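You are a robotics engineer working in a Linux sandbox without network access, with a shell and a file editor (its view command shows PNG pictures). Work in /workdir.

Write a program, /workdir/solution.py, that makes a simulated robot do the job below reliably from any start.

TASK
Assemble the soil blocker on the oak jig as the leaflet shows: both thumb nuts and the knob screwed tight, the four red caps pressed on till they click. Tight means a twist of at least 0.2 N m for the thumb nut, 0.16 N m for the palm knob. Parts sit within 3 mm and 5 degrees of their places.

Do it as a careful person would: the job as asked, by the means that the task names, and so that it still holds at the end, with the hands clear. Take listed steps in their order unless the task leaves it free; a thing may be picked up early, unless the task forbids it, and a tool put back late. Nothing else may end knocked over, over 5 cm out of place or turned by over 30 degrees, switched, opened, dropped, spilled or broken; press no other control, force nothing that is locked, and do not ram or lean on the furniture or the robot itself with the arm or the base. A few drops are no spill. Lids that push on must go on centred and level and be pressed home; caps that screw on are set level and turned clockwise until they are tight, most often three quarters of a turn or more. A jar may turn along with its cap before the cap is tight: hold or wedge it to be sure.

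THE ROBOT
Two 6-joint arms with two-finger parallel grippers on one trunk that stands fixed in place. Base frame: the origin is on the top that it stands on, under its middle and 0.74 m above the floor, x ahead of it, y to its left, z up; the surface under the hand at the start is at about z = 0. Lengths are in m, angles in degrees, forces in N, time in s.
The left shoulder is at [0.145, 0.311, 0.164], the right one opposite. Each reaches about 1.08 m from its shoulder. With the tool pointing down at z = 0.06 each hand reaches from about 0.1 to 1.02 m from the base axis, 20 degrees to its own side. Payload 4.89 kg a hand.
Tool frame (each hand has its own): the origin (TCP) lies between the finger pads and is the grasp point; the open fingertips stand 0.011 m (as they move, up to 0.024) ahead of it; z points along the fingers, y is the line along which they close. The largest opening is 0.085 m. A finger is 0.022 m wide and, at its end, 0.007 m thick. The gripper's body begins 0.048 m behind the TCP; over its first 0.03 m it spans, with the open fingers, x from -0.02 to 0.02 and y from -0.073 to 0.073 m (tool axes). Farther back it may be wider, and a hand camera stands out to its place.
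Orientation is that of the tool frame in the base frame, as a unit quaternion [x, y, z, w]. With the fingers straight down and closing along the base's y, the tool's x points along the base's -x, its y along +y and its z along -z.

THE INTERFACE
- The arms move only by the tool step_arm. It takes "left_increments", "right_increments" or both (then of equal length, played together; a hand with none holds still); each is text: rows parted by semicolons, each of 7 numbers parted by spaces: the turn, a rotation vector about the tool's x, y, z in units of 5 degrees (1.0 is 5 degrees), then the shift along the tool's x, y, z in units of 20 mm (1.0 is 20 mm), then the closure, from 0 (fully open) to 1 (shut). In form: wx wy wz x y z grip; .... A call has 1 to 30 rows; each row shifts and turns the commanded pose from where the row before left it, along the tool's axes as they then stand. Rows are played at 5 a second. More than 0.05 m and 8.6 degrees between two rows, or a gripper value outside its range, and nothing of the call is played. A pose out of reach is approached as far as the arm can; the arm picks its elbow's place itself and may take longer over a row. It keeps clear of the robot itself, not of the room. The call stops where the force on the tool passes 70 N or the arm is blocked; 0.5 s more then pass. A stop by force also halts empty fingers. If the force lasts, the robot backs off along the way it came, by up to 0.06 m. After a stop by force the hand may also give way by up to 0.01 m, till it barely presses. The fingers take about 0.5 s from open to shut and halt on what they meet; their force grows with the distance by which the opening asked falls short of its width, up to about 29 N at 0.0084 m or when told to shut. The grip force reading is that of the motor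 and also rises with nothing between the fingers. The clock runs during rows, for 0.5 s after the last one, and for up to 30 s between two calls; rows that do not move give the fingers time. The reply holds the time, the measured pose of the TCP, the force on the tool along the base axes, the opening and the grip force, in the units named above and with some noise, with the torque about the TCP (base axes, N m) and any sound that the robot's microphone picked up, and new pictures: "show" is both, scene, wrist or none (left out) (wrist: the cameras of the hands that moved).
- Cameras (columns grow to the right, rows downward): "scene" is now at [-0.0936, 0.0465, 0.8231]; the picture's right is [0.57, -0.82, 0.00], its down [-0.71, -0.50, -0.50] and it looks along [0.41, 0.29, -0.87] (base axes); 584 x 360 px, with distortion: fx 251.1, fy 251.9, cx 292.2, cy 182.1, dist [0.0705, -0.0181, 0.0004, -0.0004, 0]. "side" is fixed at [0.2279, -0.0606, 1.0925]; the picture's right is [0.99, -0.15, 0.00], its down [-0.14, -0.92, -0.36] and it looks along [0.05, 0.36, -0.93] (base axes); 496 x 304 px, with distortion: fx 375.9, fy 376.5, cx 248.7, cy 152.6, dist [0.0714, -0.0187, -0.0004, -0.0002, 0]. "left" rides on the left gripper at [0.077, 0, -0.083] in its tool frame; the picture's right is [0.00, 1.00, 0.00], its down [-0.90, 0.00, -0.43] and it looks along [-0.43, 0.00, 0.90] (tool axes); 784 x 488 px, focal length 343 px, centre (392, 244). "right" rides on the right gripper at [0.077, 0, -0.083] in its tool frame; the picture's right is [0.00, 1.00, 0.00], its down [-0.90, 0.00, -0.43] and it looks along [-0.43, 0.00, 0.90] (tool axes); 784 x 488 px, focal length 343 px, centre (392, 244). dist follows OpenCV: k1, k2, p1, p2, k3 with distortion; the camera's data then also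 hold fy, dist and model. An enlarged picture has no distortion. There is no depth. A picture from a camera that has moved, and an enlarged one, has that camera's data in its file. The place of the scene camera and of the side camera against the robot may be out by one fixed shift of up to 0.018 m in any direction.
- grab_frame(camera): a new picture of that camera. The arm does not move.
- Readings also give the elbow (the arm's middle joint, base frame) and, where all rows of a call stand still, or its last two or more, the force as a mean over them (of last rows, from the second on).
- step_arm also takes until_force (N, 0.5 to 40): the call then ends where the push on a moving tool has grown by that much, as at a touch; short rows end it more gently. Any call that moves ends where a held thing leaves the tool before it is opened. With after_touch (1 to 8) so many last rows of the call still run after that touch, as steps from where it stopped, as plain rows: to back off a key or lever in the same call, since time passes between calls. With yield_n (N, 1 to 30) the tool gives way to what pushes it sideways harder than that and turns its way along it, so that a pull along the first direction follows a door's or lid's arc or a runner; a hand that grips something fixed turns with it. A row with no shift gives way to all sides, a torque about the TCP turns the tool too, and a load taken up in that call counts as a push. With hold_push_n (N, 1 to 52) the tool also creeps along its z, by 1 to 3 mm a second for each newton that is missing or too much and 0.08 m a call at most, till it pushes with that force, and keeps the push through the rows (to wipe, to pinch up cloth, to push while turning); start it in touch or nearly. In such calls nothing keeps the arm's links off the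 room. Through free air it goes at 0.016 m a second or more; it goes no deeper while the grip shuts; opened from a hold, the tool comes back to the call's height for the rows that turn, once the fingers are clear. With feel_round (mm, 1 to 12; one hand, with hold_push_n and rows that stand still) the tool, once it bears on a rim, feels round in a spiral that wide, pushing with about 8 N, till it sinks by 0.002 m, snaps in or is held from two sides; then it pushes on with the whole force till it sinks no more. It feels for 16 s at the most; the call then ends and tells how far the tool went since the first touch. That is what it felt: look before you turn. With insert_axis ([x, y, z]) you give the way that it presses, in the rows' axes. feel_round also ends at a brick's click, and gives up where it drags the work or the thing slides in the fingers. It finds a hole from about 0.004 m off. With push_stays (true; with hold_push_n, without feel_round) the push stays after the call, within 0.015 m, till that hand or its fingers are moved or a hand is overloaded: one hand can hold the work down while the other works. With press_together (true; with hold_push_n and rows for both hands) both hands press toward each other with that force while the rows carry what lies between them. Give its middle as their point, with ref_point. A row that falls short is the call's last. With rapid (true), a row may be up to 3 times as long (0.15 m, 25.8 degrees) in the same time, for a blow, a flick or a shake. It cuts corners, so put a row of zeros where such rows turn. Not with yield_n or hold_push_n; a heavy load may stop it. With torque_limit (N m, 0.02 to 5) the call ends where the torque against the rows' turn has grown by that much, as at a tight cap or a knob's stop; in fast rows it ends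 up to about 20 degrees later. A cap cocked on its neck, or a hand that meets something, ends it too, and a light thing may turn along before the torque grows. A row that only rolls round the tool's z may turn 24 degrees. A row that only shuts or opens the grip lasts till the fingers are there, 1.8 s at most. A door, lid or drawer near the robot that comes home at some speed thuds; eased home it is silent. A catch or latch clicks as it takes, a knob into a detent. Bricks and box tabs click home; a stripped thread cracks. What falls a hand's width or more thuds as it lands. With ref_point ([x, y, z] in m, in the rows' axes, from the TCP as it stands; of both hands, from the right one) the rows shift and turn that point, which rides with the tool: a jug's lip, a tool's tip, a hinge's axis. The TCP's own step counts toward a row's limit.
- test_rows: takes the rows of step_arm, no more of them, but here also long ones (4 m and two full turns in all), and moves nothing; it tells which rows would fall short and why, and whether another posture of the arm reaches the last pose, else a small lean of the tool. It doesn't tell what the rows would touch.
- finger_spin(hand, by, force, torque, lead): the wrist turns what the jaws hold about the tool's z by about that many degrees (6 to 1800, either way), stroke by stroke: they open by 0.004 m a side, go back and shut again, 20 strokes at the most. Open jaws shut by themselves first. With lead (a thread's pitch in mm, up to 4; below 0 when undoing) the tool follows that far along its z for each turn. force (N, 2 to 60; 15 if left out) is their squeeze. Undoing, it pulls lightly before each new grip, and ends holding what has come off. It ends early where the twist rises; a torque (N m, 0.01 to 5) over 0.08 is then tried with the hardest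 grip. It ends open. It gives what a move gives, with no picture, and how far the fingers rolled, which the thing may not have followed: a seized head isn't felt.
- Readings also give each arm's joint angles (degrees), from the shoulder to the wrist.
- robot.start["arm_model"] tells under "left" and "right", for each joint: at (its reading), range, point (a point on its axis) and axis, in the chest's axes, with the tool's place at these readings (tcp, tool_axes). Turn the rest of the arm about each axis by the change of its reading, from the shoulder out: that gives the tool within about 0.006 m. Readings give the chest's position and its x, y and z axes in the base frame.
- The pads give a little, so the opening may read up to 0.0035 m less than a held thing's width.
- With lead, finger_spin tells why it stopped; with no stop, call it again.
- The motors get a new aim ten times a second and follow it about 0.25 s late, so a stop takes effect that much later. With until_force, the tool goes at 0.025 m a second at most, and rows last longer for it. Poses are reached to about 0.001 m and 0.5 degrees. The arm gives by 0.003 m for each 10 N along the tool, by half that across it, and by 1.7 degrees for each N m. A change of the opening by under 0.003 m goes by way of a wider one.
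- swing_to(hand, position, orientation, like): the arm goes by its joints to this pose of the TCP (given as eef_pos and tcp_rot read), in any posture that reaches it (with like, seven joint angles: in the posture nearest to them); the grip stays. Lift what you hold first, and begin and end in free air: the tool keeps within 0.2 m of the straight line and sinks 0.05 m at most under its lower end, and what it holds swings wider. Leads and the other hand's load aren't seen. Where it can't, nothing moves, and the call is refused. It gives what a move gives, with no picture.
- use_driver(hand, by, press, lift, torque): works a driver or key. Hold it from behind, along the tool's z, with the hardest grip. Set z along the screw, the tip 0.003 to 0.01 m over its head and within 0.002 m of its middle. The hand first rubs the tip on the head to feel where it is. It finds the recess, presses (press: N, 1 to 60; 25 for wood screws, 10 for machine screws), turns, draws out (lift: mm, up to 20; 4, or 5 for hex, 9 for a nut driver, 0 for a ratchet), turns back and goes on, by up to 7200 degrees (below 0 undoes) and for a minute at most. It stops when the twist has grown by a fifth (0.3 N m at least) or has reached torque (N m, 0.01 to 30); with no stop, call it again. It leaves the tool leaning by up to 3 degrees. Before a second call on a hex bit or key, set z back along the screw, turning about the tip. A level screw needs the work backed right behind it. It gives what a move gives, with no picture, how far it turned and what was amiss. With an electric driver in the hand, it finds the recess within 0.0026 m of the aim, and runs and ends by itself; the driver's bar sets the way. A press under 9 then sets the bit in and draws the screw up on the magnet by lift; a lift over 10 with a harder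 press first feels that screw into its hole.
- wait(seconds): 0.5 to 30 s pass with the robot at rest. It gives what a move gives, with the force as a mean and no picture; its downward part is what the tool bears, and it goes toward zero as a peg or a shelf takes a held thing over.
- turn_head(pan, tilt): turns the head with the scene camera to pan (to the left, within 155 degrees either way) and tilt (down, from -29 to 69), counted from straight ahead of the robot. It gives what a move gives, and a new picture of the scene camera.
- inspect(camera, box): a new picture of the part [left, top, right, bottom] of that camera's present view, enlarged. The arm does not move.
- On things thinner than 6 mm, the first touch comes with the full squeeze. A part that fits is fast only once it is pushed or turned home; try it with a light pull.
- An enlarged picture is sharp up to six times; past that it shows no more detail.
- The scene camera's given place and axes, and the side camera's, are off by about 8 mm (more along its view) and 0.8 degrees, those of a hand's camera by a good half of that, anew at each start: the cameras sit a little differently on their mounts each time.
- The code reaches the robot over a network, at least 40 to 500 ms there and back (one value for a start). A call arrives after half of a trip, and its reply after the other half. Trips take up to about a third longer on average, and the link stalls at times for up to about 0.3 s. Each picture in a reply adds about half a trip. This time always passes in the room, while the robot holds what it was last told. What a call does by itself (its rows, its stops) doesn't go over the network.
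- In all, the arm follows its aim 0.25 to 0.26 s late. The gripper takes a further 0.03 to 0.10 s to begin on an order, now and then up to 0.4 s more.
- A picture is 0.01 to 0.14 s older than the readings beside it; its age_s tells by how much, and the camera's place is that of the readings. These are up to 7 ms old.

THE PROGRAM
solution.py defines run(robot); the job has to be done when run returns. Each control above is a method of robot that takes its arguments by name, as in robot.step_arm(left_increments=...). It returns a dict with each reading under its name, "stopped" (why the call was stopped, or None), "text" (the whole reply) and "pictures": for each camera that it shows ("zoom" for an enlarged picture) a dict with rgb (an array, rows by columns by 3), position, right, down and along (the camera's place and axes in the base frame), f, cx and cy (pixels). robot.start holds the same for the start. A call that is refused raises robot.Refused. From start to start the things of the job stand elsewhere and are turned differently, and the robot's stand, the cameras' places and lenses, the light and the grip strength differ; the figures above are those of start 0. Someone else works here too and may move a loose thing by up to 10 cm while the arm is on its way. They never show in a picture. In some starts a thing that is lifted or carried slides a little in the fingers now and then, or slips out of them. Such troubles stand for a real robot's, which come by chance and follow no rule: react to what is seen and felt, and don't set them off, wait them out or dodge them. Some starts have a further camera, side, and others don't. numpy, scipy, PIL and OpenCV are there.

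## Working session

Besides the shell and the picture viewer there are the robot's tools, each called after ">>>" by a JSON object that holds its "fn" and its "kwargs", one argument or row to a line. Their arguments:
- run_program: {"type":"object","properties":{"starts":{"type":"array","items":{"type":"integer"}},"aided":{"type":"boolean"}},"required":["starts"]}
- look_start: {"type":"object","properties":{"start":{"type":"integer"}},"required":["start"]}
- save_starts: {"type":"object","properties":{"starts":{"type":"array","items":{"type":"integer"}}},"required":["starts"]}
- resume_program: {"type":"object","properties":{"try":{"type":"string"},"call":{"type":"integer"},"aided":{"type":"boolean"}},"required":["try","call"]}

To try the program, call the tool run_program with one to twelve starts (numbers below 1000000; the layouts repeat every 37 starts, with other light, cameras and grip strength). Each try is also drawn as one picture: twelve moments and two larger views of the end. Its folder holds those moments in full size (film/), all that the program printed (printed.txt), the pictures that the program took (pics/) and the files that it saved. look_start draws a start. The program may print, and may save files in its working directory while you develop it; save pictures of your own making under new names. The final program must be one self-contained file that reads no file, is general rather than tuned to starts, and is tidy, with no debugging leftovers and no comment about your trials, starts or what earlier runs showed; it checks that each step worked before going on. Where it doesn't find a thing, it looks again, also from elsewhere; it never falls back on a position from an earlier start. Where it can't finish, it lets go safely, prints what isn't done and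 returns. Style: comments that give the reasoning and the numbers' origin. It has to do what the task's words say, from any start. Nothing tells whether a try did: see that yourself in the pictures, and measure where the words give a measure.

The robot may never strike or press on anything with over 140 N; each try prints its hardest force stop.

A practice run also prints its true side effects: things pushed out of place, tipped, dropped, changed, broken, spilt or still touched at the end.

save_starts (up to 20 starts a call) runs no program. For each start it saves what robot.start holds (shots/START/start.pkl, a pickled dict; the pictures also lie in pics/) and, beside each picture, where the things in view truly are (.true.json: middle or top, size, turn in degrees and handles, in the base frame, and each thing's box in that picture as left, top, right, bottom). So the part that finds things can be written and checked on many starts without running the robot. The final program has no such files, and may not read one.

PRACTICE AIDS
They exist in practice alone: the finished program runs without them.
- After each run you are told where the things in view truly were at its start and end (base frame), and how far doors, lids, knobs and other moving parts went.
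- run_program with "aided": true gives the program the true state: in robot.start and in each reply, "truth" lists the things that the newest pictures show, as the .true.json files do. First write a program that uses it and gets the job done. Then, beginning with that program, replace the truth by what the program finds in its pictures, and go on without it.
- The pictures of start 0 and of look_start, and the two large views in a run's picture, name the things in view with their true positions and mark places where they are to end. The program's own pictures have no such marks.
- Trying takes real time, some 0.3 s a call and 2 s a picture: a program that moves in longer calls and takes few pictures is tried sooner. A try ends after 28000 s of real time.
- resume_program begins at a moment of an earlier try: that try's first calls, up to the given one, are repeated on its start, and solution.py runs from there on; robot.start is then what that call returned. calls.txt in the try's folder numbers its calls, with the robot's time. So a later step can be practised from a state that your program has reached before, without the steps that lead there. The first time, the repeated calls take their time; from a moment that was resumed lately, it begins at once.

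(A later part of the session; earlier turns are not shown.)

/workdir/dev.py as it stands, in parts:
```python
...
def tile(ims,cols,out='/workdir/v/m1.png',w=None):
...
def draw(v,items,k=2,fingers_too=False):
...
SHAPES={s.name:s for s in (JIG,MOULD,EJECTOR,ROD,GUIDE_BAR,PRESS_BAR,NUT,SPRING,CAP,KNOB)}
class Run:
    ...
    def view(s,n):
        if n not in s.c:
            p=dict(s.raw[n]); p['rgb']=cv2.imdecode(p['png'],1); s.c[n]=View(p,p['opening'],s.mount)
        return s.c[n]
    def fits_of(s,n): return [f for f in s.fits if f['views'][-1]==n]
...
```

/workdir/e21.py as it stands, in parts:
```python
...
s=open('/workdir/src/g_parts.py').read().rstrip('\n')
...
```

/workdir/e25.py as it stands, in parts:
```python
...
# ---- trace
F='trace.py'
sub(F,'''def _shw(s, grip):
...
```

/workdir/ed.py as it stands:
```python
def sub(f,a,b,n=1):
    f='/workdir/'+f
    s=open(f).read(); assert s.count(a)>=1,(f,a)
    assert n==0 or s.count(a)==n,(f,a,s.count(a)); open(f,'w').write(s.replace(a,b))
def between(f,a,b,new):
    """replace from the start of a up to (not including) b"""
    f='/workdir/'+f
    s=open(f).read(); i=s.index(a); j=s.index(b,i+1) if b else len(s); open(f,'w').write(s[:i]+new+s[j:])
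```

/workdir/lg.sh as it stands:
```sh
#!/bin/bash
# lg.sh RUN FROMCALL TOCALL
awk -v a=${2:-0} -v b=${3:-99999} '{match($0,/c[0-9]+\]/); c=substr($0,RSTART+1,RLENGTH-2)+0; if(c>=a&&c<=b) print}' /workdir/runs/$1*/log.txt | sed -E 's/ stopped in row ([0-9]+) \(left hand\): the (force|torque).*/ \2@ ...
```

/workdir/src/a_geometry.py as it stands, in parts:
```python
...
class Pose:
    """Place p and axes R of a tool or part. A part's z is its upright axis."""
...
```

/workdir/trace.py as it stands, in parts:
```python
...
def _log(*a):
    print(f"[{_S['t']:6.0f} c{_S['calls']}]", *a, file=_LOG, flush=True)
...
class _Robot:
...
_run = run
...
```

>>> {"fn": "run_program", "kwargs": {
  "starts": [6,7,9,10,11,12,13,14],
  "aided": true
}}

```text
start 6: the program crashed; ended at 1564 s after 2867 calls; force stops 0; side effects: none; picture: runs/037_start6/film.png
truly, at the start (base frame, m): four-cell mould middle [0.55, 0.525, 0.053], turned -86.0 degrees; guide bar middle [0.361, 0.472, 0.019], turned -85.0 degrees; press bar middle [0.421, 0.478, 0.025], turned -85.0 degrees; ejector middle [0.495, 0.304, 0.077], turned -84.0 degrees; spring middle [0.291, 0.16, 0.041], turned 97.0 degrees; ejector middle [0.575, 0.312, 0.077], turned -84.0 degrees; spring middle [0.299, 0.097, 0.041], turned 97.0 degrees; ejector middle [0.504, 0.224, 0.077], turned -84.0 degrees; spring middle [0.347, 0.167, 0.041], turned 97.0 degrees; ejector middle [0.583, 0.233, 0.077], turned -84.0 degrees; spring middle [0.355, 0.104, 0.041], turned 97.0 degrees; push cap middle [0.178, 0.146, 0.016], turned 97.0 degrees; push cap middle [0.186, 0.083, 0.016], turned 97.0 degrees; push cap middle [0.234, 0.153, 0.016], turned 97.0 degrees; push cap middle [0.242, 0.09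, 0.016], turned 97.0 degrees; thumb nut middle [0.121, 0.139, 0.015], turned 97.0 degrees
truly, at the end (base frame, m): four-cell mould middle [0.263, 0.471, 0.073], turned -90.0 degrees; guide bar middle [0.264, 0.472, 0.11], turned -90.0 degrees; press bar middle [0.421, 0.478, 0.025], turned -85.0 degrees; ejector middle [0.264, 0.548, 0.129], turned -90.0 degrees; spring middle [0.264, 0.497, 0.148], turned 107.0 degrees; ejector middle [0.264, 0.445, 0.129], turned -90.0 degrees; spring middle [0.264, 0.548, 0.148], turned 115.0 degrees; ejector middle [0.264, 0.496, 0.129], turned -90.0 degrees; spring middle [0.263, 0.446, 0.148], turned 107.0 degrees; ejector middle [0.263, 0.394, 0.129], turned 0.0 degrees; spring middle [0.355, 0.105, 0.041], turned 97.0 degrees; push cap middle [0.177, 0.147, 0.016], turned 97.0 degrees; push cap middle [0.185, 0.083, 0.016], turned 97.0 degrees; push cap middle [0.234, 0.154, 0.016], turned 97.0 degrees; push cap middle [0.242, 0.09, 0.016], turned 97.0 degrees; thumb nut middle [0.155, 0.443, 0.007], turned 113.0 degrees
gers
thumb nut 1: it lies where the hand cannot take it
thumb nut 2: it lies where the hand cannot take it
thumb nut 2: it lies where the hand cannot take it
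thumb nut 2: it lies where the hand cannot take it
thumb nut 2: it lies where the hand cannot take it
gave up thumb nut 1
spring 1: it slipped from the fingers
spring 2: it slipped from the fingers
not done: 2 x spring
not done: 1 x press bar
not done: 4 x cap
not done: 1 x knob
Traceback (most recent call last):
  File "solution.py", line 1890, in run
    _run(_Robot(robot)); _log('end', 'cpu', time.process_time())
    ~~~~^^^^^^^^^^^^^^^
  File "solution.py", line 1768, in run
    job.assemble()
    ~~~~~~~~~~~~^^
  File "solution.py", line 1935, in _ha
    try: ok = not (part.shape in (SPRING, CAP) and k in gone) and any(s.attempt(part, k) for _ in range(4))
                                                                  ~~~^^^^^^^^^^^^^^^^^^^^^^^^^^^^^^^^^^^^^^
  File "solution.py", line 1935, in <genexpr>
    try: ok = not (part.shape in (SPRING, CAP) and k in gone) and any(s.attempt(part, k) for _ in range(4))
                                                                      ~~~~~~~~~^^^^^^^^^
  File "solution.py", line 1733, in attempt
    self.step(part, k)
    ~~~~~~~~~^^^^^^^^^
  File "solution.py", line 1910, in _hs
    return _hstep(s, part, k)
  File "solution.py", line 1871, in _st
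    return _step(s, part, k)
  File "solution.py", line 1824, in g
    try: r = f(s, *a, **k)
             ~^^^^^^^^^^^^
  File "solution.py", line 1714, in step
    self.fit_part(part, k)
    ~~~~~~~~~~~~~^^^^^^^^^
  File "solution.py", line 1607, in fit_part
    self.fitted[part].append(self.insert(part, grip, seat))
                             ~~~~~~~~~~~^^^^^^^^^^^^^^^^^^
  File "solution.py", line 1827, in g
    if after: _log('  ->', after(s, r, *a))
                           ~~~~~^^^^^^^^^^
  File "solution.py", line 1833, in <lambda>
    _wrap(Job, 'insert', lambda s, r, p, g, seat: f'tool {angles(s.hand.pose.R)} off {((s.hand.pose @ s.hand.load.pose).p - seat.p - p.thread*UP)*1000} click {s.hand.clicked}')
                                                                                                      ^^^^^^^^^^^^^^^^
AttributeError: 'NoneType' object has no attribute 'pose'

start 7: the program ran to its end; ended at 458 s after 163 calls; force stops 0; side effects: none; picture: runs/037_start7/film.png
truly, at the start (base frame, m): four-cell mould middle [0.536, 0.516, 0.053], turned -106.0 degrees; guide bar middle [0.363, 0.47, 0.019], turned -90.0 degrees; press bar middle [0.423, 0.47, 0.025], turned -90.0 degrees; ejector middle [0.469, 0.312, 0.077], turned -93.0 degrees; spring middle [0.294, 0.198, 0.041], turned 80.0 degrees; ejector middle [0.549, 0.308, 0.077], turned -93.0 degrees; spring middle [0.283, 0.135, 0.041], turned 80.0 degrees; ejector middle [0.464, 0.233, 0.077], turned -93.0 degrees; spring middle [0.35, 0.188, 0.041], turned 80.0 degrees; ejector middle [0.544, 0.228, 0.077], turned -93.0 degrees; spring middle [0.339, 0.125, 0.041], turned 80.0 degrees; push cap middle [0.181, 0.218, 0.016], turned 80.0 degrees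; push cap middle [0.17, 0.155, 0.016], turned 80.0 degrees; push cap middle [0.238, 0.208, 0.016], turned 80.0 degrees; push cap middle [0.226, 0.145, 0.016], turned 80.0 degrees; thumb nut middle [0.125, 0.228, 0.015], turned 80.0 degrees
truly, at the end (base frame, m): four-cell mould middle [0.335, 0.512, 0.045], turned -80.0 degrees; guide bar middle [0.385, 0.483, 0.026], turned -66.0 degrees; press bar middle [0.428, 0.473, 0.025], turned -89.0 degrees; ejector middle [0.469, 0.312, 0.077], turned -93.0 degrees; spring middle [0.294, 0.198, 0.041], turned 80.0 degrees; ejector middle [0.549, 0.308, 0.077], turned -93.0 degrees; spring middle [0.283, 0.135, 0.041], turned 80.0 degrees; ejector middle [0.464, 0.233, 0.077], turned -93.0 degrees; spring middle [0.35, 0.188, 0.041], turned 80.0 degrees; ejector middle [0.544, 0.228, 0.077], turned -93.0 degrees; spring middle [0.339, 0.125, 0.041], turned 80.0 degrees; push cap middle [0.181, 0.218, 0.016], turned 80.0 degrees; push cap middle [0.17, 0.155, 0.016], turned 80.0 degrees; push cap middle [0.238, 0.208, 0.016], turned 80.0 degrees; push cap middle [0.226, 0.145, 0.016], turned 80.0 degrees; thumb nut middle [0.125, 0.228, 0.015], turned 80.0 degrees
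mould 1: it slipped from the fingers
gave up mould 0
not done: 1 x mould
not done: 4 x ejector
not done: 1 x guide bar
not done: 2 x thumb nut
not done: 4 x spring
not done: 1 x press bar
not done: 4 x cap
not done: 1 x knob

start 9: the program crashed; ended at 1059 s after 486 calls; force stops 0; side effects: none; picture: runs/037_start9/film.png
truly, at the start (base frame, m): four-cell mould middle [0.533, 0.509, 0.053], turned -102.0 degrees; guide bar middle [0.373, 0.458, 0.019], turned -87.0 degrees; press bar middle [0.432, 0.462, 0.025], turned -87.0 degrees; ejector middle [0.52, 0.316, 0.077], turned -96.0 degrees; spring middle [0.359, 0.178, 0.041], turned 92.0 degrees; ejector middle [0.6, 0.308, 0.077], turned -96.0 degrees; spring middle [0.361, 0.114, 0.041], turned 92.0 degrees; ejector middle [0.512, 0.236, 0.077], turned -96.0 degrees; spring middle [0.416, 0.18, 0.041], turned 92.0 degrees; ejector middle [0.592, 0.228, 0.077], turned -96.0 degrees; spring middle [0.418, 0.116, 0.041], turned 92.0 degrees; push cap middle [0.246, 0.175, 0.016], turned 92.0 degrees; push cap middle [0.247, 0.111, 0.016], turned 92.0 degrees; push cap middle [0.303, 0.177, 0.016], turned 92.0 degrees; push cap middle [0.304, 0.113, 0.016], turned 92.0 degrees; thumb nut middle [0.189, 0.174, 0.015], turned 92.0 degrees
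truly, at the end (base frame, m): four-cell mould middle [0.262, 0.47, 0.073], turned -90.0 degrees; guide bar middle [0.373, 0.458, 0.019], turned -87.0 degrees; press bar middle [0.432, 0.462, 0.025], turned -87.0 degrees; ejector middle [0.262, 0.495, 0.129], turned -91.0 degrees; spring middle [0.359, 0.178, 0.041], turned 92.0 degrees; ejector middle [0.6, 0.308, 0.077], turned -96.0 degrees; spring middle [0.361, 0.114, 0.041], turned 92.0 degrees; ejector middle [0.303, 0.585, 0.105], turned -139.0 degrees; spring middle [0.416, 0.18, 0.041], turned 92.0 degrees; ejector middle [0.592, 0.228, 0.077], turned -96.0 degrees; spring middle [0.418, 0.116, 0.041], turned 92.0 degrees; push cap middle [0.246, 0.175, 0.016], turned 92.0 degrees; push cap middle [0.247, 0.111, 0.016], turned 92.0 degrees; push cap middle [0.303, 0.177, 0.016], turned 92.0 degrees; push cap middle [0.304, 0.113, 0.016], turned 92.0 degrees; thumb nut middle [0.189, 0.174, 0.015], turned 92.0 degrees
mould 1: it slipped from the fingers
ejector 1: it slipped from the fingers
ejector 1: the fingers did not get round it
ejector 1: it has slid in the fingers
ejector 1: it has slid in the fingers
gave up ejector 0
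not done: 3 x ejector
not done: 1 x guide bar
not done: 2 x thumb nut
not done: 4 x spring
not done: 1 x press bar
not done: 4 x cap
not done: 1 x knob
Traceback (most recent call last):
  File "solution.py", line 1890, in run
    _run(_Robot(robot)); _log('end', 'cpu', time.process_time())
    ~~~~^^^^^^^^^^^^^^^
  File "solution.py", line 1768, in run
    job.assemble()
    ~~~~~~~~~~~~^^
  File "solution.py", line 1935, in _ha
    try: ok = not (part.shape in (SPRING, CAP) and k in gone) and any(s.attempt(part, k) for _ in range(4))
                                                                  ~~~^^^^^^^^^^^^^^^^^^^^^^^^^^^^^^^^^^^^^^
  File "solution.py", line 1935, in <genexpr>
    try: ok = not (part.shape in (SPRING, CAP) and k in gone) and any(s.attempt(part, k) for _ in range(4))
                                                                      ~~~~~~~~~^^^^^^^^^
  File "solution.py", line 1733, in attempt
    self.step(part, k)
    ~~~~~~~~~^^^^^^^^^
  File "solution.py", line 1910, in _hs
    return _hstep(s, part, k)
  File "solution.py", line 1871, in _st
    return _step(s, part, k)
  File "solution.py", line 1824, in g
    try: r = f(s, *a, **k)
             ~^^^^^^^^^^^^
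  File "solution.py", line 1714, in step
    self.fit_part(part, k)
    ~~~~~~~~~~~~~^^^^^^^^^
  File "solution.py", line 1607, in fit_part
    self.fitted[part].append(self.insert(part, grip, seat))
                             ~~~~~~~~~~~^^^^^^^^^^^^^^^^^^
  File "solution.py", line 1827, in g
    if after: _log('  ->', after(s, r, *a))
                           ~~~~~^^^^^^^^^^
  File "solution.py", line 1833, in <lambda>
    _wrap(Job, 'insert', lambda s, r, p, g, seat: f'tool {angles(s.hand.pose.R)} off {((s.hand.pose @ s.hand.load.pose).p - seat.p - p.thread*UP)*1000} click {s.hand.clicked}')
                                                                                                      ^^^^^^^^^^^^^^^^
AttributeError: 'NoneType' object has no attribute 'pose'

start 10: the program crashed; ended at 352 s after 190 calls; force stops 0; side effects: none; picture: runs/037_start10/film.png
truly, at the start (base frame, m): four-cell mould middle [0.546, 0.498, 0.053], turned -97.0 degrees; guide bar middle [0.373, 0.51, 0.019], turned -101.0 degrees; press bar middle [0.432, 0.498, 0.025], turned -101.0 degrees; ejector middle [0.465, 0.304, 0.077], turned -88.0 degrees; spring middle [0.309, 0.195, 0.041], turned 68.0 degrees; ejector middle [0.545, 0.307, 0.077], turned -88.0 degrees; spring middle [0.284, 0.135, 0.041], turned 68.0 degrees; ejector middle [0.469, 0.224, 0.077], turned -88.0 degrees; spring middle [0.362, 0.173, 0.041], turned 68.0 degrees; ejector middle [0.549, 0.227, 0.077], turned -88.0 degrees; spring middle [0.337, 0.114, 0.041], turned 68.0 degrees; push cap middle [0.204, 0.238, 0.016], turned 68.0 degrees; push cap middle [0.179, 0.179, 0.016], turned 68.0 degrees; push cap middle [0.256, 0.216, 0.016], turned 68.0 degrees; push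 cap middle [0.232, 0.157, 0.016], turned 68.0 degrees; thumb nut middle [0.151, 0.26, 0.015], turned 68.0 degrees
truly, at the end (base frame, m): four-cell mould middle [0.264, 0.469, 0.073], turned -90.0 degrees; guide bar middle [0.264, 0.469, 0.11], turned -90.0 degrees; press bar middle [0.432, 0.498, 0.025], turned -101.0 degrees; ejector middle [0.264, 0.547, 0.129], turned -90.0 degrees; spring middle [0.309, 0.195, 0.041], turned 68.0 degrees; ejector middle [0.264, 0.495, 0.129], turned -90.0 degrees; spring middle [0.284, 0.135, 0.041], turned 68.0 degrees; ejector middle [0.264, 0.444, 0.129], turned -90.0 degrees; spring middle [0.362, 0.173, 0.041], turned 68.0 degrees; ejector middle [0.263, 0.393, 0.129], turned -90.0 degrees; spring middle [0.337, 0.114, 0.041], turned 68.0 degrees; push cap middle [0.204, 0.238, 0.016], turned 68.0 degrees; push cap middle [0.179, 0.179, 0.016], turned 68.0 degrees; push cap middle [0.256, 0.216, 0.016], turned 68.0 degrees; push cap middle [0.232, 0.157, 0.016], turned 68.0 degrees; thumb nut middle [0.151, 0.26, 0.015], turned 68.0 degrees
ejector 2: it slipped from the fingers
not done: 1 x guide bar
not done: 2 x thumb nut
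not done: 4 x spring
not done: 1 x press bar
not done: 4 x cap
not done: 1 x knob
Traceback (most recent call last):
  File "solution.py", line 1890, in run
    _run(_Robot(robot)); _log('end', 'cpu', time.process_time())
    ~~~~^^^^^^^^^^^^^^^
  File "solution.py", line 1768, in run
    job.assemble()
    ~~~~~~~~~~~~^^
  File "solution.py", line 1935, in _ha
    try: ok = not (part.shape in (SPRING, CAP) and k in gone) and any(s.attempt(part, k) for _ in range(4))
                                                                  ~~~^^^^^^^^^^^^^^^^^^^^^^^^^^^^^^^^^^^^^^
  File "solution.py", line 1935, in <genexpr>
    try: ok = not (part.shape in (SPRING, CAP) and k in gone) and any(s.attempt(part, k) for _ in range(4))
                                                                      ~~~~~~~~~^^^^^^^^^
  File "solution.py", line 1733, in attempt
    self.step(part, k)
    ~~~~~~~~~^^^^^^^^^
  File "solution.py", line 1910, in _hs
    return _hstep(s, part, k)
  File "solution.py", line 1871, in _st
    return _step(s, part, k)
  File "solution.py", line 1824, in g
    try: r = f(s, *a, **k)
             ~^^^^^^^^^^^^
  File "solution.py", line 1714, in step
    self.fit_part(part, k)
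    ~~~~~~~~~~~~~^^^^^^^^^
  File "solution.py", line 1607, in fit_part
    self.fitted[part].append(self.insert(part, grip, seat))
                             ~~~~~~~~~~~^^^^^^^^^^^^^^^^^^
  File "solution.py", line 1827, in g
    if after: _log('  ->', after(s, r, *a))
                           ~~~~~^^^^^^^^^^
  File "solution.py", line 1833, in <lambda>
    _wrap(Job, 'insert', lambda s, r, p, g, seat: f'tool {angles(s.hand.pose.R)} off {((s.hand.pose @ s.hand.load.pose).p - seat.p - p.thread*UP)*1000} click {s.hand.clicked}')
                                                                                                      ^^^^^^^^^^^^^^^^
AttributeError: 'NoneType' object has no attribute 'pose'

start 11: the program ran to its end; ended at 2816 s after 1453 calls; force stops 0; side effects: none; picture: runs/037_start11/film.png
truly, at the start (base frame, m): four-cell mould middle [0.551, 0.51, 0.053], turned -80.0 degrees; guide bar middle [0.395, 0.505, 0.019], turned -85.0 degrees; press bar middle [0.455, 0.51, 0.025], turned -85.0 degrees; ejector middle [0.447, 0.313, 0.077], turned -94.0 degrees; spring middle [0.402, 0.136, 0.041], turned 89.0 degrees; ejector middle [0.527, 0.307, 0.077], turned -94.0 degrees; spring middle [0.401, 0.072, 0.041], turned 89.0 degrees; ejector middle [0.441, 0.233, 0.077], turned -94.0 degrees; spring middle [0.459, 0.135, 0.041], turned 89.0 degrees; ejector middle [0.521, 0.227, 0.077], turned -94.0 degrees; spring middle [0.458, 0.071, 0.041], turned 89.0 degrees; push cap middle [0.288, 0.138, 0.016], turned 89.0 degrees; push cap middle [0.287, 0.074, 0.016], turned 89.0 degrees; push cap middle [0.345, 0.137, 0.016], turned 89.0 degrees; push cap middle [0.344, 0.073, 0.016], turned 89.0 degrees; thumb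 nut middle [0.231, 0.139, 0.015], turned 89.0 degrees
truly, at the end (base frame, m): four-cell mould middle [0.264, 0.471, 0.073], turned -90.0 degrees; guide bar middle [0.264, 0.471, 0.11], turned -90.0 degrees; press bar middle [0.455, 0.51, 0.025], turned -85.0 degrees; ejector middle [0.264, 0.548, 0.129], turned -90.0 degrees; spring middle [0.264, 0.394, 0.148], turned 69.0 degrees; ejector middle [0.412, 0.513, 0.026], turned -65.0 degrees; spring middle [0.401, 0.072, 0.041], turned 89.0 degrees; ejector middle [0.377, 0.426, 0.02], turned 78.0 degrees; spring middle [0.459, 0.135, 0.041], turned 89.0 degrees; ejector middle [0.263, 0.394, 0.129], turned 179.0 degrees; spring middle [0.263, 0.549, 0.148], turned 104.0 degrees; push cap middle [0.288, 0.138, 0.016], turned 89.0 degrees; push cap middle [0.287, 0.074, 0.016], turned 89.0 degrees; push cap middle [0.345, 0.137, 0.016], turned 89.0 degrees; push cap middle [0.344, 0.073, 0.016], turned 89.0 degrees; thumb nut middle [0.263, 0.591, 0.128], turned 89.0 degrees
ejector 2: it slipped from the fingers
ejector 2: the fingers did not get round it
ejector 2: the fingers did not get round it
ejector 2: the fingers did not get round it
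gave up ejector 1
ejector 3: it slipped from the fingers
ejector 3: the fingers did not get round it
ejector 3: the fingers did not get round it
ejector 3: it could not be brought into the hand
gave up ejector 2
ejector 4: it slipped from the fingers
ejector 4: the fingers did not get round it
gave up spring 1
gave up spring 2
press bar 1: the fingers did not get round it
press bar 1: the fingers did not get round it
press bar 1: the fingers did not get round it
press bar 1: the fingers did not get round it
gave up press bar 0
not done: 1 x press bar
not done: 4 x cap
not done: 1 x knob

start 12: the program crashed; ended at 482 s after 247 calls; force stops 0; side effects: none; picture: runs/037_start12/film.png
truly, at the start (base frame, m): four-cell mould middle [0.549, 0.525, 0.053], turned -98.0 degrees; guide bar middle [0.388, 0.473, 0.019], turned -88.0 degrees; press bar middle [0.448, 0.475, 0.025], turned -88.0 degrees; ejector middle [0.499, 0.321, 0.077], turned -93.0 degrees; spring middle [0.427, 0.146, 0.041], turned 91.0 degrees; ejector middle [0.579, 0.316, 0.077], turned -93.0 degrees; spring middle [0.428, 0.082, 0.041], turned 91.0 degrees; ejector middle [0.494, 0.241, 0.077], turned -93.0 degrees; spring middle [0.484, 0.147, 0.041], turned 91.0 degrees; ejector middle [0.574, 0.236, 0.077], turned -93.0 degrees; spring middle [0.485, 0.083, 0.041], turned 91.0 degrees; push cap middle [0.313, 0.144, 0.016], turned 91.0 degrees; push cap middle [0.314, 0.08, 0.016], turned 91.0 degrees; push cap middle [0.37, 0.145, 0.016], turned 91.0 degrees; push cap middle [0.371, 0.081, 0.016], turned 91.0 degrees; thumb nut middle [0.256, 0.143, 0.015], turned 91.0 degrees
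truly, at the end (base frame, m): four-cell mould middle [0.263, 0.47, 0.073], turned -90.0 degrees; guide bar middle [0.263, 0.47, 0.11], turned -90.0 degrees; press bar middle [0.447, 0.475, 0.025], turned -88.0 degrees; ejector middle [0.263, 0.548, 0.129], turned 0.0 degrees; spring middle [0.427, 0.146, 0.041], turned 91.0 degrees; ejector middle [0.263, 0.444, 0.129], turned -91.0 degrees; spring middle [0.428, 0.082, 0.041], turned 91.0 degrees; ejector middle [0.263, 0.496, 0.129], turned -90.0 degrees; spring middle [0.484, 0.147, 0.041], turned 91.0 degrees; ejector middle [0.263, 0.393, 0.129], turned -91.0 degrees; spring middle [0.485, 0.083, 0.041], turned 91.0 degrees; push cap middle [0.313, 0.144, 0.016], turned 91.0 degrees; push cap middle [0.314, 0.08, 0.016], turned 91.0 degrees; push cap middle [0.37, 0.145, 0.016], turned 91.0 degrees; push cap middle [0.371, 0.081, 0.016], turned 91.0 degrees; thumb nut middle [0.263, 0.59, 0.128], turned 91.0 degrees
ejector 1: it slipped from the fingers
not done: 1 x thumb nut
not done: 4 x spring
not done: 1 x press bar
not done: 4 x cap
not done: 1 x knob
Traceback (most recent call last):
  File "solution.py", line 1890, in run
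    _run(_Robot(robot)); _log('end', 'cpu', time.process_time())
    ~~~~^^^^^^^^^^^^^^^
  File "solution.py", line 1768, in run
    job.assemble()
    ~~~~~~~~~~~~^^
  File "solution.py", line 1935, in _ha
    try: ok = not (part.shape in (SPRING, CAP) and k in gone) and any(s.attempt(part, k) for _ in range(4))
                                                                  ~~~^^^^^^^^^^^^^^^^^^^^^^^^^^^^^^^^^^^^^^
  File "solution.py", line 1935, in <genexpr>
    try: ok = not (part.shape in (SPRING, CAP) and k in gone) and any(s.attempt(part, k) for _ in range(4))
                                                                      ~~~~~~~~~^^^^^^^^^
  File "solution.py", line 1733, in attempt
    self.step(part, k)
    ~~~~~~~~~^^^^^^^^^
  File "solution.py", line 1910, in _hs
    return _hstep(s, part, k)
  File "solution.py", line 1871, in _st
    return _step(s, part, k)
  File "solution.py", line 1824, in g
    try: r = f(s, *a, **k)
             ~^^^^^^^^^^^^
  File "solution.py", line 1714, in step
    self.fit_part(part, k)
    ~~~~~~~~~~~~~^^^^^^^^^
  File "solution.py", line 1607, in fit_part
    self.fitted[part].append(self.insert(part, grip, seat))
                             ~~~~~~~~~~~^^^^^^^^^^^^^^^^^^
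  File "solution.py", line 1827, in g
    if after: _log('  ->', after(s, r, *a))
                           ~~~~~^^^^^^^^^^
  File "solution.py", line 1833, in <lambda>
    _wrap(Job, 'insert', lambda s, r, p, g, seat: f'tool {angles(s.hand.pose.R)} off {((s.hand.pose @ s.hand.load.pose).p - seat.p - p.thread*UP)*1000} click {s.hand.clicked}')
                                                                                                      ^^^^^^^^^^^^^^^^
AttributeError: 'NoneType' object has no attribute 'pose'

start 13: the program ran to its end; ended at 453 s after 150 calls; force stops 0; side effects: none; picture: runs/037_start13/film.png
truly, at the start (base frame, m): four-cell mould middle [0.531, 0.527, 0.053], turned -88.0 degrees; guide bar middle [0.377, 0.532, 0.019], turned -96.0 degrees; press bar middle [0.437, 0.526, 0.025], turned -96.0 degrees; ejector middle [0.461, 0.322, 0.077], turned -92.0 degrees; spring middle [0.402, 0.151, 0.041], turned 93.0 degrees; ejector middle [0.541, 0.319, 0.077], turned -92.0 degrees; spring middle [0.405, 0.087, 0.041], turned 93.0 degrees; ejector middle [0.457, 0.243, 0.077], turned -92.0 degrees; spring middle [0.459, 0.154, 0.041], turned 93.0 degrees; ejector middle [0.537, 0.239, 0.077], turned -92.0 degrees; spring middle [0.462, 0.09, 0.041], turned 93.0 degrees; push cap middle [0.288, 0.144, 0.016], turned 93.0 degrees; push cap middle [0.292, 0.08, 0.016], turned 93.0 degrees; push cap middle [0.345, 0.148, 0.016], turned 93.0 degrees; push cap middle [0.348, 0.084, 0.016], turned 93.0 degrees; thumb nut middle [0.231, 0.141, 0.015], turned 93.0 degrees
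truly, at the end (base frame, m): four-cell mould middle [0.324, 0.484, 0.042], turned -90.0 degrees; guide bar middle [0.377, 0.53, 0.022], turned -100.0 degrees; press bar middle [0.436, 0.526, 0.025], turned -95.0 degrees; ejector middle [0.461, 0.322, 0.077], turned -92.0 degrees; spring middle [0.402, 0.151, 0.041], turned 93.0 degrees; ejector middle [0.541, 0.319, 0.077], turned -92.0 degrees; spring middle [0.405, 0.087, 0.041], turned 93.0 degrees; ejector middle [0.457, 0.243, 0.077], turned -92.0 degrees; spring middle [0.459, 0.154, 0.041], turned 93.0 degrees; ejector middle [0.537, 0.239, 0.077], turned -92.0 degrees; spring middle [0.462, 0.09, 0.041], turned 93.0 degrees; push cap middle [0.288, 0.144, 0.016], turned 93.0 degrees; push cap middle [0.292, 0.08, 0.016], turned 93.0 degrees; push cap middle [0.345, 0.148, 0.016], turned 93.0 degrees; push cap middle [0.348, 0.084, 0.016], turned 93.0 degrees; thumb nut middle [0.231, 0.141, 0.015], turned 93.0 degrees
mould 1: it slipped from the fingers
gave up mould 0
not done: 1 x mould
not done: 4 x ejector
not done: 1 x guide bar
not done: 2 x thumb nut
not done: 4 x spring
not done: 1 x press bar
not done: 4 x cap
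not done: 1 x knob

start 14: the program crashed; ended at 97 s after 40 calls; force stops 0; side effects: none; picture: runs/037_start14/film.png
truly, at the start (base frame, m): four-cell mould middle [0.535, 0.526, 0.053], turned -75.0 degrees; guide bar middle [0.355, 0.5, 0.019], turned -94.0 degrees; press bar middle [0.415, 0.497, 0.025], turned -94.0 degrees; ejector middle [0.523, 0.303, 0.077], turned -91.0 degrees; spring middle [0.322, 0.211, 0.041], turned 102.0 degrees; ejector middle [0.603, 0.302, 0.077], turned -91.0 degrees; spring middle [0.336, 0.148, 0.041], turned 102.0 degrees; ejector middle [0.522, 0.223, 0.077], turned -91.0 degrees; spring middle [0.378, 0.223, 0.041], turned 102.0 degrees; ejector middle [0.602, 0.222, 0.077], turned -91.0 degrees; spring middle [0.392, 0.16, 0.041], turned 102.0 degrees; push cap middle [0.211, 0.187, 0.016], turned 102.0 degrees; push cap middle [0.225, 0.124, 0.016], turned 102.0 degrees; push cap middle [0.267, 0.199, 0.016], turned 102.0 degrees; push cap middle [0.28, 0.136, 0.016], turned 102.0 degrees; thumb nut middle [0.155, 0.174, 0.015], turned 102.0 degrees
truly, at the end (base frame, m): four-cell mould middle [0.263, 0.471, 0.073], turned -90.0 degrees; guide bar middle [0.355, 0.5, 0.019], turned -94.0 degrees; press bar middle [0.415, 0.497, 0.025], turned -94.0 degrees; ejector middle [0.523, 0.303, 0.077], turned -91.0 degrees; spring middle [0.322, 0.211, 0.041], turned 102.0 degrees; ejector middle [0.603, 0.302, 0.077], turned -91.0 degrees; spring middle [0.336, 0.148, 0.041], turned 102.0 degrees; ejector middle [0.522, 0.223, 0.077], turned -91.0 degrees; spring middle [0.378, 0.223, 0.041], turned 102.0 degrees; ejector middle [0.602, 0.222, 0.077], turned -91.0 degrees; spring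 middle [0.392, 0.16, 0.041], turned 102.0 degrees; push cap middle [0.211, 0.187, 0.016], turned 102.0 degrees; push cap middle [0.225, 0.124, 0.016], turned 102.0 degrees; push cap middle [0.267, 0.199, 0.016], turned 102.0 degrees; push cap middle [0.28, 0.136, 0.016], turned 102.0 degrees; thumb nut middle [0.155, 0.174, 0.015], turned 102.0 degrees
not done: 1 x mould
not done: 4 x ejector
not done: 1 x guide bar
not done: 2 x thumb nut
not done: 4 x spring
not done: 1 x press bar
not done: 4 x cap
not done: 1 x knob
Traceback (most recent call last):
  File "solution.py", line 1890, in run
    _run(_Robot(robot)); _log('end', 'cpu', time.process_time())
    ~~~~^^^^^^^^^^^^^^^
  File "solution.py", line 1768, in run
    job.assemble()
    ~~~~~~~~~~~~^^
  File "solution.py", line 1935, in _ha
    try: ok = not (part.shape in (SPRING, CAP) and k in gone) and any(s.attempt(part, k) for _ in range(4))
                                                                  ~~~^^^^^^^^^^^^^^^^^^^^^^^^^^^^^^^^^^^^^^
  File "solution.py", line 1935, in <genexpr>
    try: ok = not (part.shape in (SPRING, CAP) and k in gone) and any(s.attempt(part, k) for _ in range(4))
                                                                      ~~~~~~~~~^^^^^^^^^
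  File "solution.py", line 1733, in attempt
    self.step(part, k)
    ~~~~~~~~~^^^^^^^^^
  File "solution.py", line 1910, in _hs
    return _hstep(s, part, k)
  File "solution.py", line 1871, in _st
    return _step(s, part, k)
  File "solution.py", line 1824, in g
    try: r = f(s, *a, **k)
             ~^^^^^^^^^^^^
  File "solution.py", line 1714, in step
    self.fit_part(part, k)
    ~~~~~~~~~~~~~^^^^^^^^^
  File "solution.py", line 1607, in fit_part
    self.fitted[part].append(self.insert(part, grip, seat))
                             ~~~~~~~~~~~^^^^^^^^^^^^^^^^^^
  File "solution.py", line 1827, in g
    if after: _log('  ->', after(s, r, *a))
                           ~~~~~^^^^^^^^^^
  File "solution.py", line 1833, in <lambda>
    _wrap(Job, 'insert', lambda s, r, p, g, seat: f'tool {angles(s.hand.pose.R)} off {((s.hand.pose @ s.hand.load.pose).p - seat.p - p.thread*UP)*1000} click {s.hand.clicked}')
                                                                                                      ^^^^^^^^^^^^^^^^
AttributeError: 'NoneType' object has no attribute 'pose'
```

```bash
cd /workdir; awk 'NR%6==1' v/mon.txt | head -14; python - <<'EOF'
from ed import *
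sub('trace.py',"lambda s, r, p, g, seat: f'tool","lambda s, r, p, g, seat: s.hand.load and f'tool")
sub('trace.py',"    _run(_Robot(robot)); _log(","    try: _run(_Robot(robot))\n    except Exception:\n        import traceback; _log('CRASH', traceback.format_exc()); print('CRASH')\n    _log(")
EOF
head -1 runs/037_start6/log.txt; cat > dl.sh <<'EOF'
#!/bin/bash
# dl.sh RUN FROM TO: the recovery lines only
W=${W:-190} /workdir/lg.sh $1 $2 $3 | grep -vE "settle|fit measure|take_stock|-> bench|\] (examine|pick|insert|search) [a-z ]*$|! (step|insert|pick) Dropped|! step|test:|fit refit" | sed -E 's/ cpu [0-9]+ rss [0-9]+//; s/^\[ ?[0-9]+ /[/'
EOF
chmod +x dl.sh; for s in 6 7 9 10 11 12 13 14; do echo == $s $(grep -o "rss [0-9]*" runs/037_start$s/log.txt | tail -1); grep -h "HARNESS\|left the tool" runs/037_start$s/log.txt | cut -c1-110; done
```

```text
[     0 c0] cwd /workdir/runs/037_start6 start 6
== 6 rss 318
[   212 c121] HARNESS DROP ('ejector', 3) lift 1 5 from [582.8 232.7  96.7]
[   366 c208] HARNESS DROP ('thumb nut', 0) travel 17 30 from [224.3 466.6 200.2]
[  1144 c2701] HARNESS GIVES UP thumb nut 1
[  1334 c2723] HARNESS DROP ('spring', 0) travel 3 26 from [296.7 104.7 112.8]
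[  1448 c2795] HARNESS DROP ('spring', 1) travel 7 21 from [280.8 259.6 146.7]
[  1561 c2865] HARNESS DROP ('spring', 2) descent 2 32 from [263.9 444.3 224.6]
== 7 rss 317
[    85 c39] HARNESS DROP ('mould', 0) travel 9 19 from [399.9 491.8 128.9]
[   424 c161] HARNESS GIVES UP mould 0
== 9 rss 346
[    79 c35] HARNESS DROP ('mould', 0) lift 0 5 from [532.2 507.8  63.6]
[   186 c102] HARNESS DROP ('ejector', 0) travel 21 23 from [263.6 545.7 181.5]
[  1020 c459] HARNESS GIVES UP ejector 0
[  1056 c484] HARNESS DROP ('ejector', 1) descent 0 13 from [260.2 494.5 154.7]
== 10 rss 319
[   159 c77] HARNESS DROP ('ejector', 1) lift 3 5 from [544.5 307.2 108.2]
[   348 c188] HARNESS DROP ('guide bar', 0) descent 0 25 from [263.4 469.  203.3]
== 11 rss 317
[   172 c89] HARNESS DROP ('ejector', 1) travel 17 20 from [262.7 494.5 193. ]
[  1038 c534] HARNESS GIVES UP ejector 1
[  1069 c554] HARNESS DROP ('ejector', 2) travel 9 19 from [351.2 342.  162.8]
[  1772 c884] HARNESS GIVES UP ejector 2
[  1804 c903] HARNESS DROP ('ejector', 3) travel 13 20 from [324.6 351.1 199.9]
[  2452 c1230] HARNESS GIVES UP spring 1
[  2452 c1230] HARNESS GIVES UP spring 2
[  2810 c1451] HARNESS GIVES UP press bar 0
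== 12 rss 316
[   133 c58] HARNESS DROP ('ejector', 0) travel 13 21 from [334.4 479.5 192.7]
[   476 c245] HARNESS DROP ('thumb nut', 1) descent 2 10 from [262.7 349.9 132.1]
== 13 rss 317
[    87 c35] HARNESS DROP ('mould', 0) travel 10 18 from [362.1 490.1 127.8]
[   418 c148] HARNESS GIVES UP mould 0
== 14 rss 316
[    92 c38] HARNESS DROP ('mould', 0) descent 0 19 from [261.8 470.  122.9]awk: fatal: cannot open file `v/mon.txt' for reading: No such file or directory
```

```bash
cd /workdir; ./dl.sh 037_start11 89 540 | head -75
```

```text
[c89] HARNESS DROP ('ejector', 1) travel 17 20 from [262.7 494.5 193. ]
[c91] step ejector 1
[c115] -> True v28 q0.59 lump 485 [345.4 486.2 40. ] mid [399.6 484.8 34. ] t88.6 true [404. 485. 30.] foot -1 y-92.0 t84
[c115] -> ['[329.1 488. 32.2] y87.9 t88.6', '[440.4 232.9 5.4] y85.8 t0.0', '[520.1 226.9 5.4] y86.0 t0.0']
[c126] grip [177.5 -3.8 -43.6] (1, 45, 75, -0.0016) open 0.013
[c129] fit close_in ejector v29 q0.37 [329.8 487.4 32.2] y88.3 t88.6 d[ 0.7 -0.1 0. ] true [404. 485. 30.] foot -1 y-92.0 t84
[c151] -> True v36 q0.67 lump 365 [346.1 487.7 36.1] mid [400.1 484.3 32.4] t86.9 true [404. 485. 30.] foot -1 y-92.0 t84
[c151] -> ['[329.6 486.5 28.5] y87.9 t86.9', '[440.4 232.9 5.4] y85.8 t0.0', '[520.1 226.9 5.4] y86.0 t0.0']
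[c166] grip [-2.1 -5.7 56.8] (1, -30, 0, -0.0016) open 0.013
[c169] fit close_in ejector v37 q0.36 [331.9 487.5 28.5] y88.3 t86.9 d[ 2.3 1.5 -0. ] true [404. 485. 30.] foot -1 y-92.0 t84
[c190] -> True v44 q0.62 lump 351 [347.2 487.6 37.4] mid [399.8 485.1 34. ] t88.2 true [404. 485. 30.] foot -1 y-92.0 t84
[c190] -> ['[329.3 488.4 31.8] y87.4 t88.2', '[440.4 232.9 5.4] y85.8 t0.0', '[520.1 226.9 5.4] y86.0 t0.0']
[c203] grip [-2.6 2.4 58.2] (1, -30, 0, -0.0016) open 0.013
[c206] fit close_in ejector v45 q0.67 [331.3 487.7 31.8] y87.6 t88.2 d[ 2. -0.5 0. ] true [404. 485. 30.] foot -1 y-92.0 t84
[c219] grip [-2.4 2.3 58.2] (1, -30, 0, -0.0016) open 0.013
[c222] fit close_in ejector v46 q0.72 [333.5 487.8 31.7] y87.6 t88.1 d[ 2.3 0. -0. ] true [404. 485. 30.] foot -1 y-92.0 t84
[c235] grip [-2.4 2.2 58.1] (1, -30, 0, -0.0016) open 0.013
[c238] fit close_in ejector v47 q0.71 [334.1 487.8 31.6] y87.6 t88.0 d[ 0.6 0.1 -0. ] true [404. 485. 30.] foot -1 y-92.0 t84
[c244] ! pick Setback('the fingers did not get round it')
[c244] step ejector 1
[c268] -> True v55 q0.60 lump 347 [347.7 487.2 37.5] mid [399.1 485.1 33.8] t89.3 true [404. 485. 30.] foot -1 y-92.0 t84
[c268] -> ['[328.6 488.3 32.9] y87.6 t89.3', '[440.4 232.9 5.4] y85.8 t0.0', '[520.1 226.9 5.4] y86.0 t0.0']
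[c278] grip [177.5 -1.4 -44.3] (0, 45, 75, -0.0016) open 0.013
[c281] fit close_in ejector v56 q0.33 [330.7 487.7 32.9] y87.9 t89.2 d[ 2.1 -0.3 -0. ] true [404. 485. 30.] foot -1 y-92.0 t84
[c303] -> True v63 q0.61 lump 355 [346.4 487.6 36.3] mid [401. 485.9 31.1] t84.9 true [404. 485. 30.] foot -1 y-92.0 t84
[c303] -> ['[330.8 490.7 24.8] y86.7 t84.9', '[440.4 232.9 5.4] y85.8 t0.0', '[520.1 226.9 5.4] y86.0 t0.0']
[c313] grip [-3.3 6.7 54.9] (0, -30, 0, -0.0016) open 0.013
[c316] fit close_in ejector v64 q0.37 [330.6 489.3 24.9] y86.6 t84.9 d[-0.2 -1.5 0. ] true [404. 485. 30.] foot -1 y-92.0 t84
[c337] -> True v71 q0.59 lump 333 [346.9 487.6 36.2] mid [399.2 484.9 34.2] t88.9 true [404. 485. 30.] foot -1 y-92.0 t84
[c337] -> ['[328.6 488.2 32.9] y87.7 t88.9', '[440.4 232.9 5.4] y85.8 t0.0', '[520.1 226.9 5.4] y86.0 t0.0']
[c347] grip [177.4 -1. -43.9] (0, 45, 75, -0.0016) open 0.013
[c350] fit close_in ejector v72 q0.31 [331.6 487.8 32.8] y87.8 t88.8 d[ 3. -0.2 -0. ] true [404. 485. 30.] foot -1 y-92.0 t84
[c372] -> True v79 q0.55 lump 394 [346.5 487.9 37. ] mid [400. 484.9 33.3] t87.6 true [404. 485. 30.] foot -1 y-92.0 t84
[c372] -> ['[329.5 488.1 30.4] y89.4 t87.6', '[440.4 232.9 5.4] y85.8 t0.0', '[520.1 226.9 5.4] y86.0 t0.0']
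[c387] grip [-2.8 -6.2 42.6] (0, -45, 45, -0.0016) open 0.013
[c390] fit close_in ejector v80 q0.25 [328.1 487.9 30.4] y90.2 t87.6 d[-1.3 0.9 -0. ] true [404. 485. 30.] foot -1 y-92.0 t84
[c411] -> True v87 q0.56 lump 357 [347.2 487.6 35.8] mid [399. 485. 33.9] t89.1 true [404. 485. 30.] foot -1 y-92.0 t84
[c411] -> ['[328.5 488.2 32.8] y88.0 t89.1', '[440.4 232.9 5.4] y85.8 t0.0', '[520.1 226.9 5.4] y86.0 t0.0']
[c425] grip [-2.5 6.5 44.1] (0, -45, 60, -0.0016) open 0.013
[c428] fit close_in ejector v88 q0.45 [328.3 487.1 32.8] y88.5 t89.1 d[-0.2 -0.6 0. ] true [404. 485. 30.] foot -1 y-92.0 t84
[c434] ! pick Setback('the fingers did not get round it')
[c434] step ejector 1
[c458] -> True v96 q0.55 lump 323 [345.9 483.3 36.8] mid [399.3 486.3 34.3] t89.1 true [404. 487. 30.] foot -1 y-86.0 t84
[c458] -> ['[328.8 482. 33.2] y93.4 t89.1', '[440.4 232.9 5.4] y85.8 t0.0', '[520.1 226.9 5.4] y86.0 t0.0']
[c472] grip [ 3.4 -3.2 59.1] (1, -30, 0, -0.0016) open 0.013
[c475] fit close_in ejector v97 q0.44 [332.4 482.1 33.2] y94.7 t89.1 d[ 3.5 1.6 -0. ] true [404. 487. 30.] foot -1 y-86.0 t84
[c486] grip [ 4.7 -3.2 59.1] (1, -30, 0, -0.0016) open 0.013
[c489] fit close_in ejector v98 q0.43 [334.4 482.3 33.1] y94.6 t89.1 d[ 2. 0.2 -0. ] true [404. 487. 30.] foot -1 y-86.0 t84
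[c504] grip [ 5.2 26.9 59. ] (1, -30, 30, -0.0016) open 0.013
[c507] fit close_in ejector v99 q0.59 [335.3 479.1 33.1] y95.5 t89.1 d[ 0.8 -2.1 0. ] true [404. 487. 30.] foot -1 y-86.0 t84
[c524] grip [ 6. 27. 59.] (1, -30, 30, -0.0016) open 0.013
[c527] fit close_in ejector v100 q0.58 [335.5 479.1 33.1] y95.5 t89.1 d[ 0.2 -0.1 0. ] true [404. 487. 30.] foot -1 y-86.0 t84
[c534] ! pick Setback('the fingers did not get round it')
[c534] HARNESS GIVES UP ejector 1
[c534] step ejector 2
[c539] grip [-4.2 0. 25. ] (0, 25, 0, 0.014) open 0.036
```

```bash
cd /workdir; cat >> dev.py <<'EOF'
def best_fit(R,n):
    F=[f for f in R.fits if n in f['views'] and f['who']=='recognise'] or R.fits_of(n)
    return max(F,key=lambda f:np.nan_to_num(f['q'])) if F else None
def shows(items,cols=3,w=520):
    ims=[]
    for run,ns in items:
        R=Run(run)
        for n in ns:
            f=best_fit(R,n); im=draw(R.view(n),[(SHAPES[f['shape']],Pose(*f['end']))] if f else [],k=1)
            cv2.putText(im,f"{run[-7:]} v{n} {f['who'] if f else ''} {f['q']%1.00001 if f else 0:.2f}",(5,25),0,0.9,(255,255,0),2); ims.append(im)
    tile(ims,cols,w=w)
EOF
python -c "
from dev import *
shows([('037_start11',[26,27,28,29,45,47])],cols=2,w=784)"; ./dl.sh 037_start11 554 1000 | cut -c1-150 | grep -v "\-> \[" | head -70
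```

```text
[c554] HARNESS DROP ('ejector', 2) travel 9 19 from [351.2 342. 162.8]
[c556] step ejector 2
[c580] -> True v111 q0.55 lump 402 [345.3 481.3 36.2] mid [399.2 486.4 33.5] t88.8 true [404. 487. 30.] foot -1 y-86.0 t84
[c594] grip [ 3.4 5.9 58.8] (1, -30, 45, -0.0016) open 0.013
[c597] fit close_in ejector v112 q0.43 [326.7 481.3 32.1] y95.2 t88.8 d[-2. -0.5 0. ] true [404. 487. 30.] foot -1 y-86.0 t84
[c612] grip [ 3.9 5.9 58.8] (1, -30, 45, -0.0016) open 0.013
[c615] fit close_in ejector v113 q0.51 [326.1 481.2 32.1] y95.2 t88.8 d[-0.6 0.1 0. ] true [404. 487. 30.] foot -1 y-86.0 t84
[c621] ! pick Setback('the fingers did not get round it')
[c621] step ejector 2
[c645] -> True v121 q0.51 lump 345 [347. 483.3 36.7] mid [398.9 486.4 34.3] t89.6 true [404. 487. 30.] foot -1 y-86.0 t84
[c656] grip [ 3.4 4.8 44.6] (0, -45, 45, -0.0016) open 0.013
[c659] fit close_in ejector v122 q0.47 [328.8 481.5 33.8] y94.3 t89.6 d[ 0.4 -0.2 0. ] true [404. 487. 30.] foot -1 y-86.0 t84
[c664] ! pick Setback('the fingers did not get round it')
[c664] step ejector 2
[c688] -> True v130 q0.52 lump 354 [347.6 477.4 35.5] mid [398.3 487.6 36. ] t92.5 true [403. 489. 30.] foot -1 y-78.0 t84
[c700] grip [ 13.4 -24.1 47.8] (1, -45, 15, -0.0016) open 0.013
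[c703] fit close_in ejector v131 q0.21 [327.7 476. 39. ] y101.3 t92.5 d[-1. -0.1 0. ] true [403. 489. 30.] foot -1 y-78.0 t84
[c724] -> True v138 q0.59 lump 353 [348.1 477.5 35.6] mid [400.4 489.9 34.2] t84.0 true [403. 489. 30.] foot -1 y-78.0 t84
[c730] grip [11.9 1.6 54. ] (0, -30, 0, 0.014) open 0.036
[c733] fit close_in ejector v139 q0.37 [334.1 474.1 26.8] y103.3 t84.0 d[ 2.1 0.1 -0. ] true [403. 489. 30.] foot -1 y-78.0 t84
[c754] -> True v146 q0.57 lump 360 [348.3 477.7 35.7] mid [400.5 487.8 31.3] t85.1 true [403. 489. 30.] foot -1 y-78.0 t84
[c775] grip [ 10.1 -28.3 54.4] (1, -30, 45, -0.0016) open 0.013
[c778] fit close_in ejector v147 q0.27 [333. 473.5 25.2] y100.1 t85.0 d[ 2. -3.7 0. ] true [403. 489. 30.] foot -1 y-78.0 t84
[c799] -> True v154 q0.64 lump 356 [347.8 477.5 35.5] mid [400.7 487.8 31.3] t84.8 true [403. 489. 30.] foot -1 y-78.0 t84
[c811] grip [ 10.8 -20. 54.5] (1, -30, 75, -0.0016) open 0.013
[c814] fit close_in ejector v155 q0.37 [331.4 474.1 24.8] y101.7 t84.8 d[-0.4 1.1 0. ] true [403. 489. 30.] foot -1 y-78.0 t84
[c835] -> True v162 q0.51 lump 347 [346.9 477.5 35.3] mid [398.3 488.1 34.8] t92.1 true [403. 489. 30.] foot -1 y-78.0 t84
[c846] grip [ 12.4 -20.8 47.3] (1, -45, 30, -0.0016) open 0.013
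[c849] fit close_in ejector v163 q0.20 [329.7 474.8 37.4] y98.4 t92.1 d[ 0.9 -0.9 -0. ] true [403. 489. 30.] foot -1 y-78.0 t84
[c870] -> True v170 q0.51 lump 372 [347.5 477.2 35. ] mid [398.4 487.9 36.1] t92.2 true [403. 489. 30.] foot -1 y-78.0 t84
[c881] grip [ 12.5 -20.6 47.3] (1, -45, 30, -0.0016) open 0.013
[c884] fit close_in ejector v171 q0.14 [329.2 475.6 38.8] y97.8 t92.2 d[ 0.4 -0.6 0. ] true [403. 489. 30.] foot -1 y-78.0 t84
[c884] HARNESS GIVES UP ejector 2
[c884] step ejector 3
[c889] grip [-4. 0. 25.] (0, 25, 0, 0.014) open 0.036
[c892] fit close_in ejector v173 q0.96 [520.6 227. 5.4] y85.9 t0.1 d[ 0.5 -0.1 0. ] true [521. 227. 77.] foot 6 y-94.0 t0
[c899] held True slid [-0.4 -0. 0. ] turn [ 0.2 -0.2 -0.1]
[c899] -> True tool [-4.1 0.1 25. ] kind (0, 25, 0, 0.014) w 0.0079
[c901] step: [327.8 351.8 265. ] [-0.4, -0.3, -0.6] 0.0119 heard: thud
[c903] HARNESS DROP ('ejector', 3) travel 13 20 from [324.6 351.1 199.9]
[c905] step ejector 3
[c929] -> True v182 q0.69 lump 1393 [382.5 354. 50.6] mid [427. 346.2 29.3] t98.9 true [429. 346. 28.] foot -13 y83.0 t98
[c935] grip [154.1 13.3 -39.1] (1, 60, 30, 0.014) open 0.036
[c938] fit close_in ejector v183 q0.43 [364.9 379.8 40.2] y70.0 t98.8 d[-0.6 0.5 -0. ] true [429. 346. 28.] foot -13 y83.0 t98
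[c960] -> True v190 q0.64 lump 546 [350.7 473.8 41. ] mid [400.4 487.8 31.4] t84.8 true [403. 489. 30.] foot -1 y-78.0 t84
[c973] grip [12.8 -4.6 54.8] (1, -30, 0, -0.0016) open 0.013
[c976] fit close_in ejector v191 q0.39 [330.8 472.7 25. ] y103.1 t84.8 d[-1.3 1.4 0. ] true [403. 489. 30.] foot -1 y-78.0 t84
[c997] -> False v198 q0.34 lump 1778 [389.6 363.7 41.6] mid [388.3 359.8 105.7] t3.9 true [403. 395. 30.] foot -1 y-117.0 t84
```

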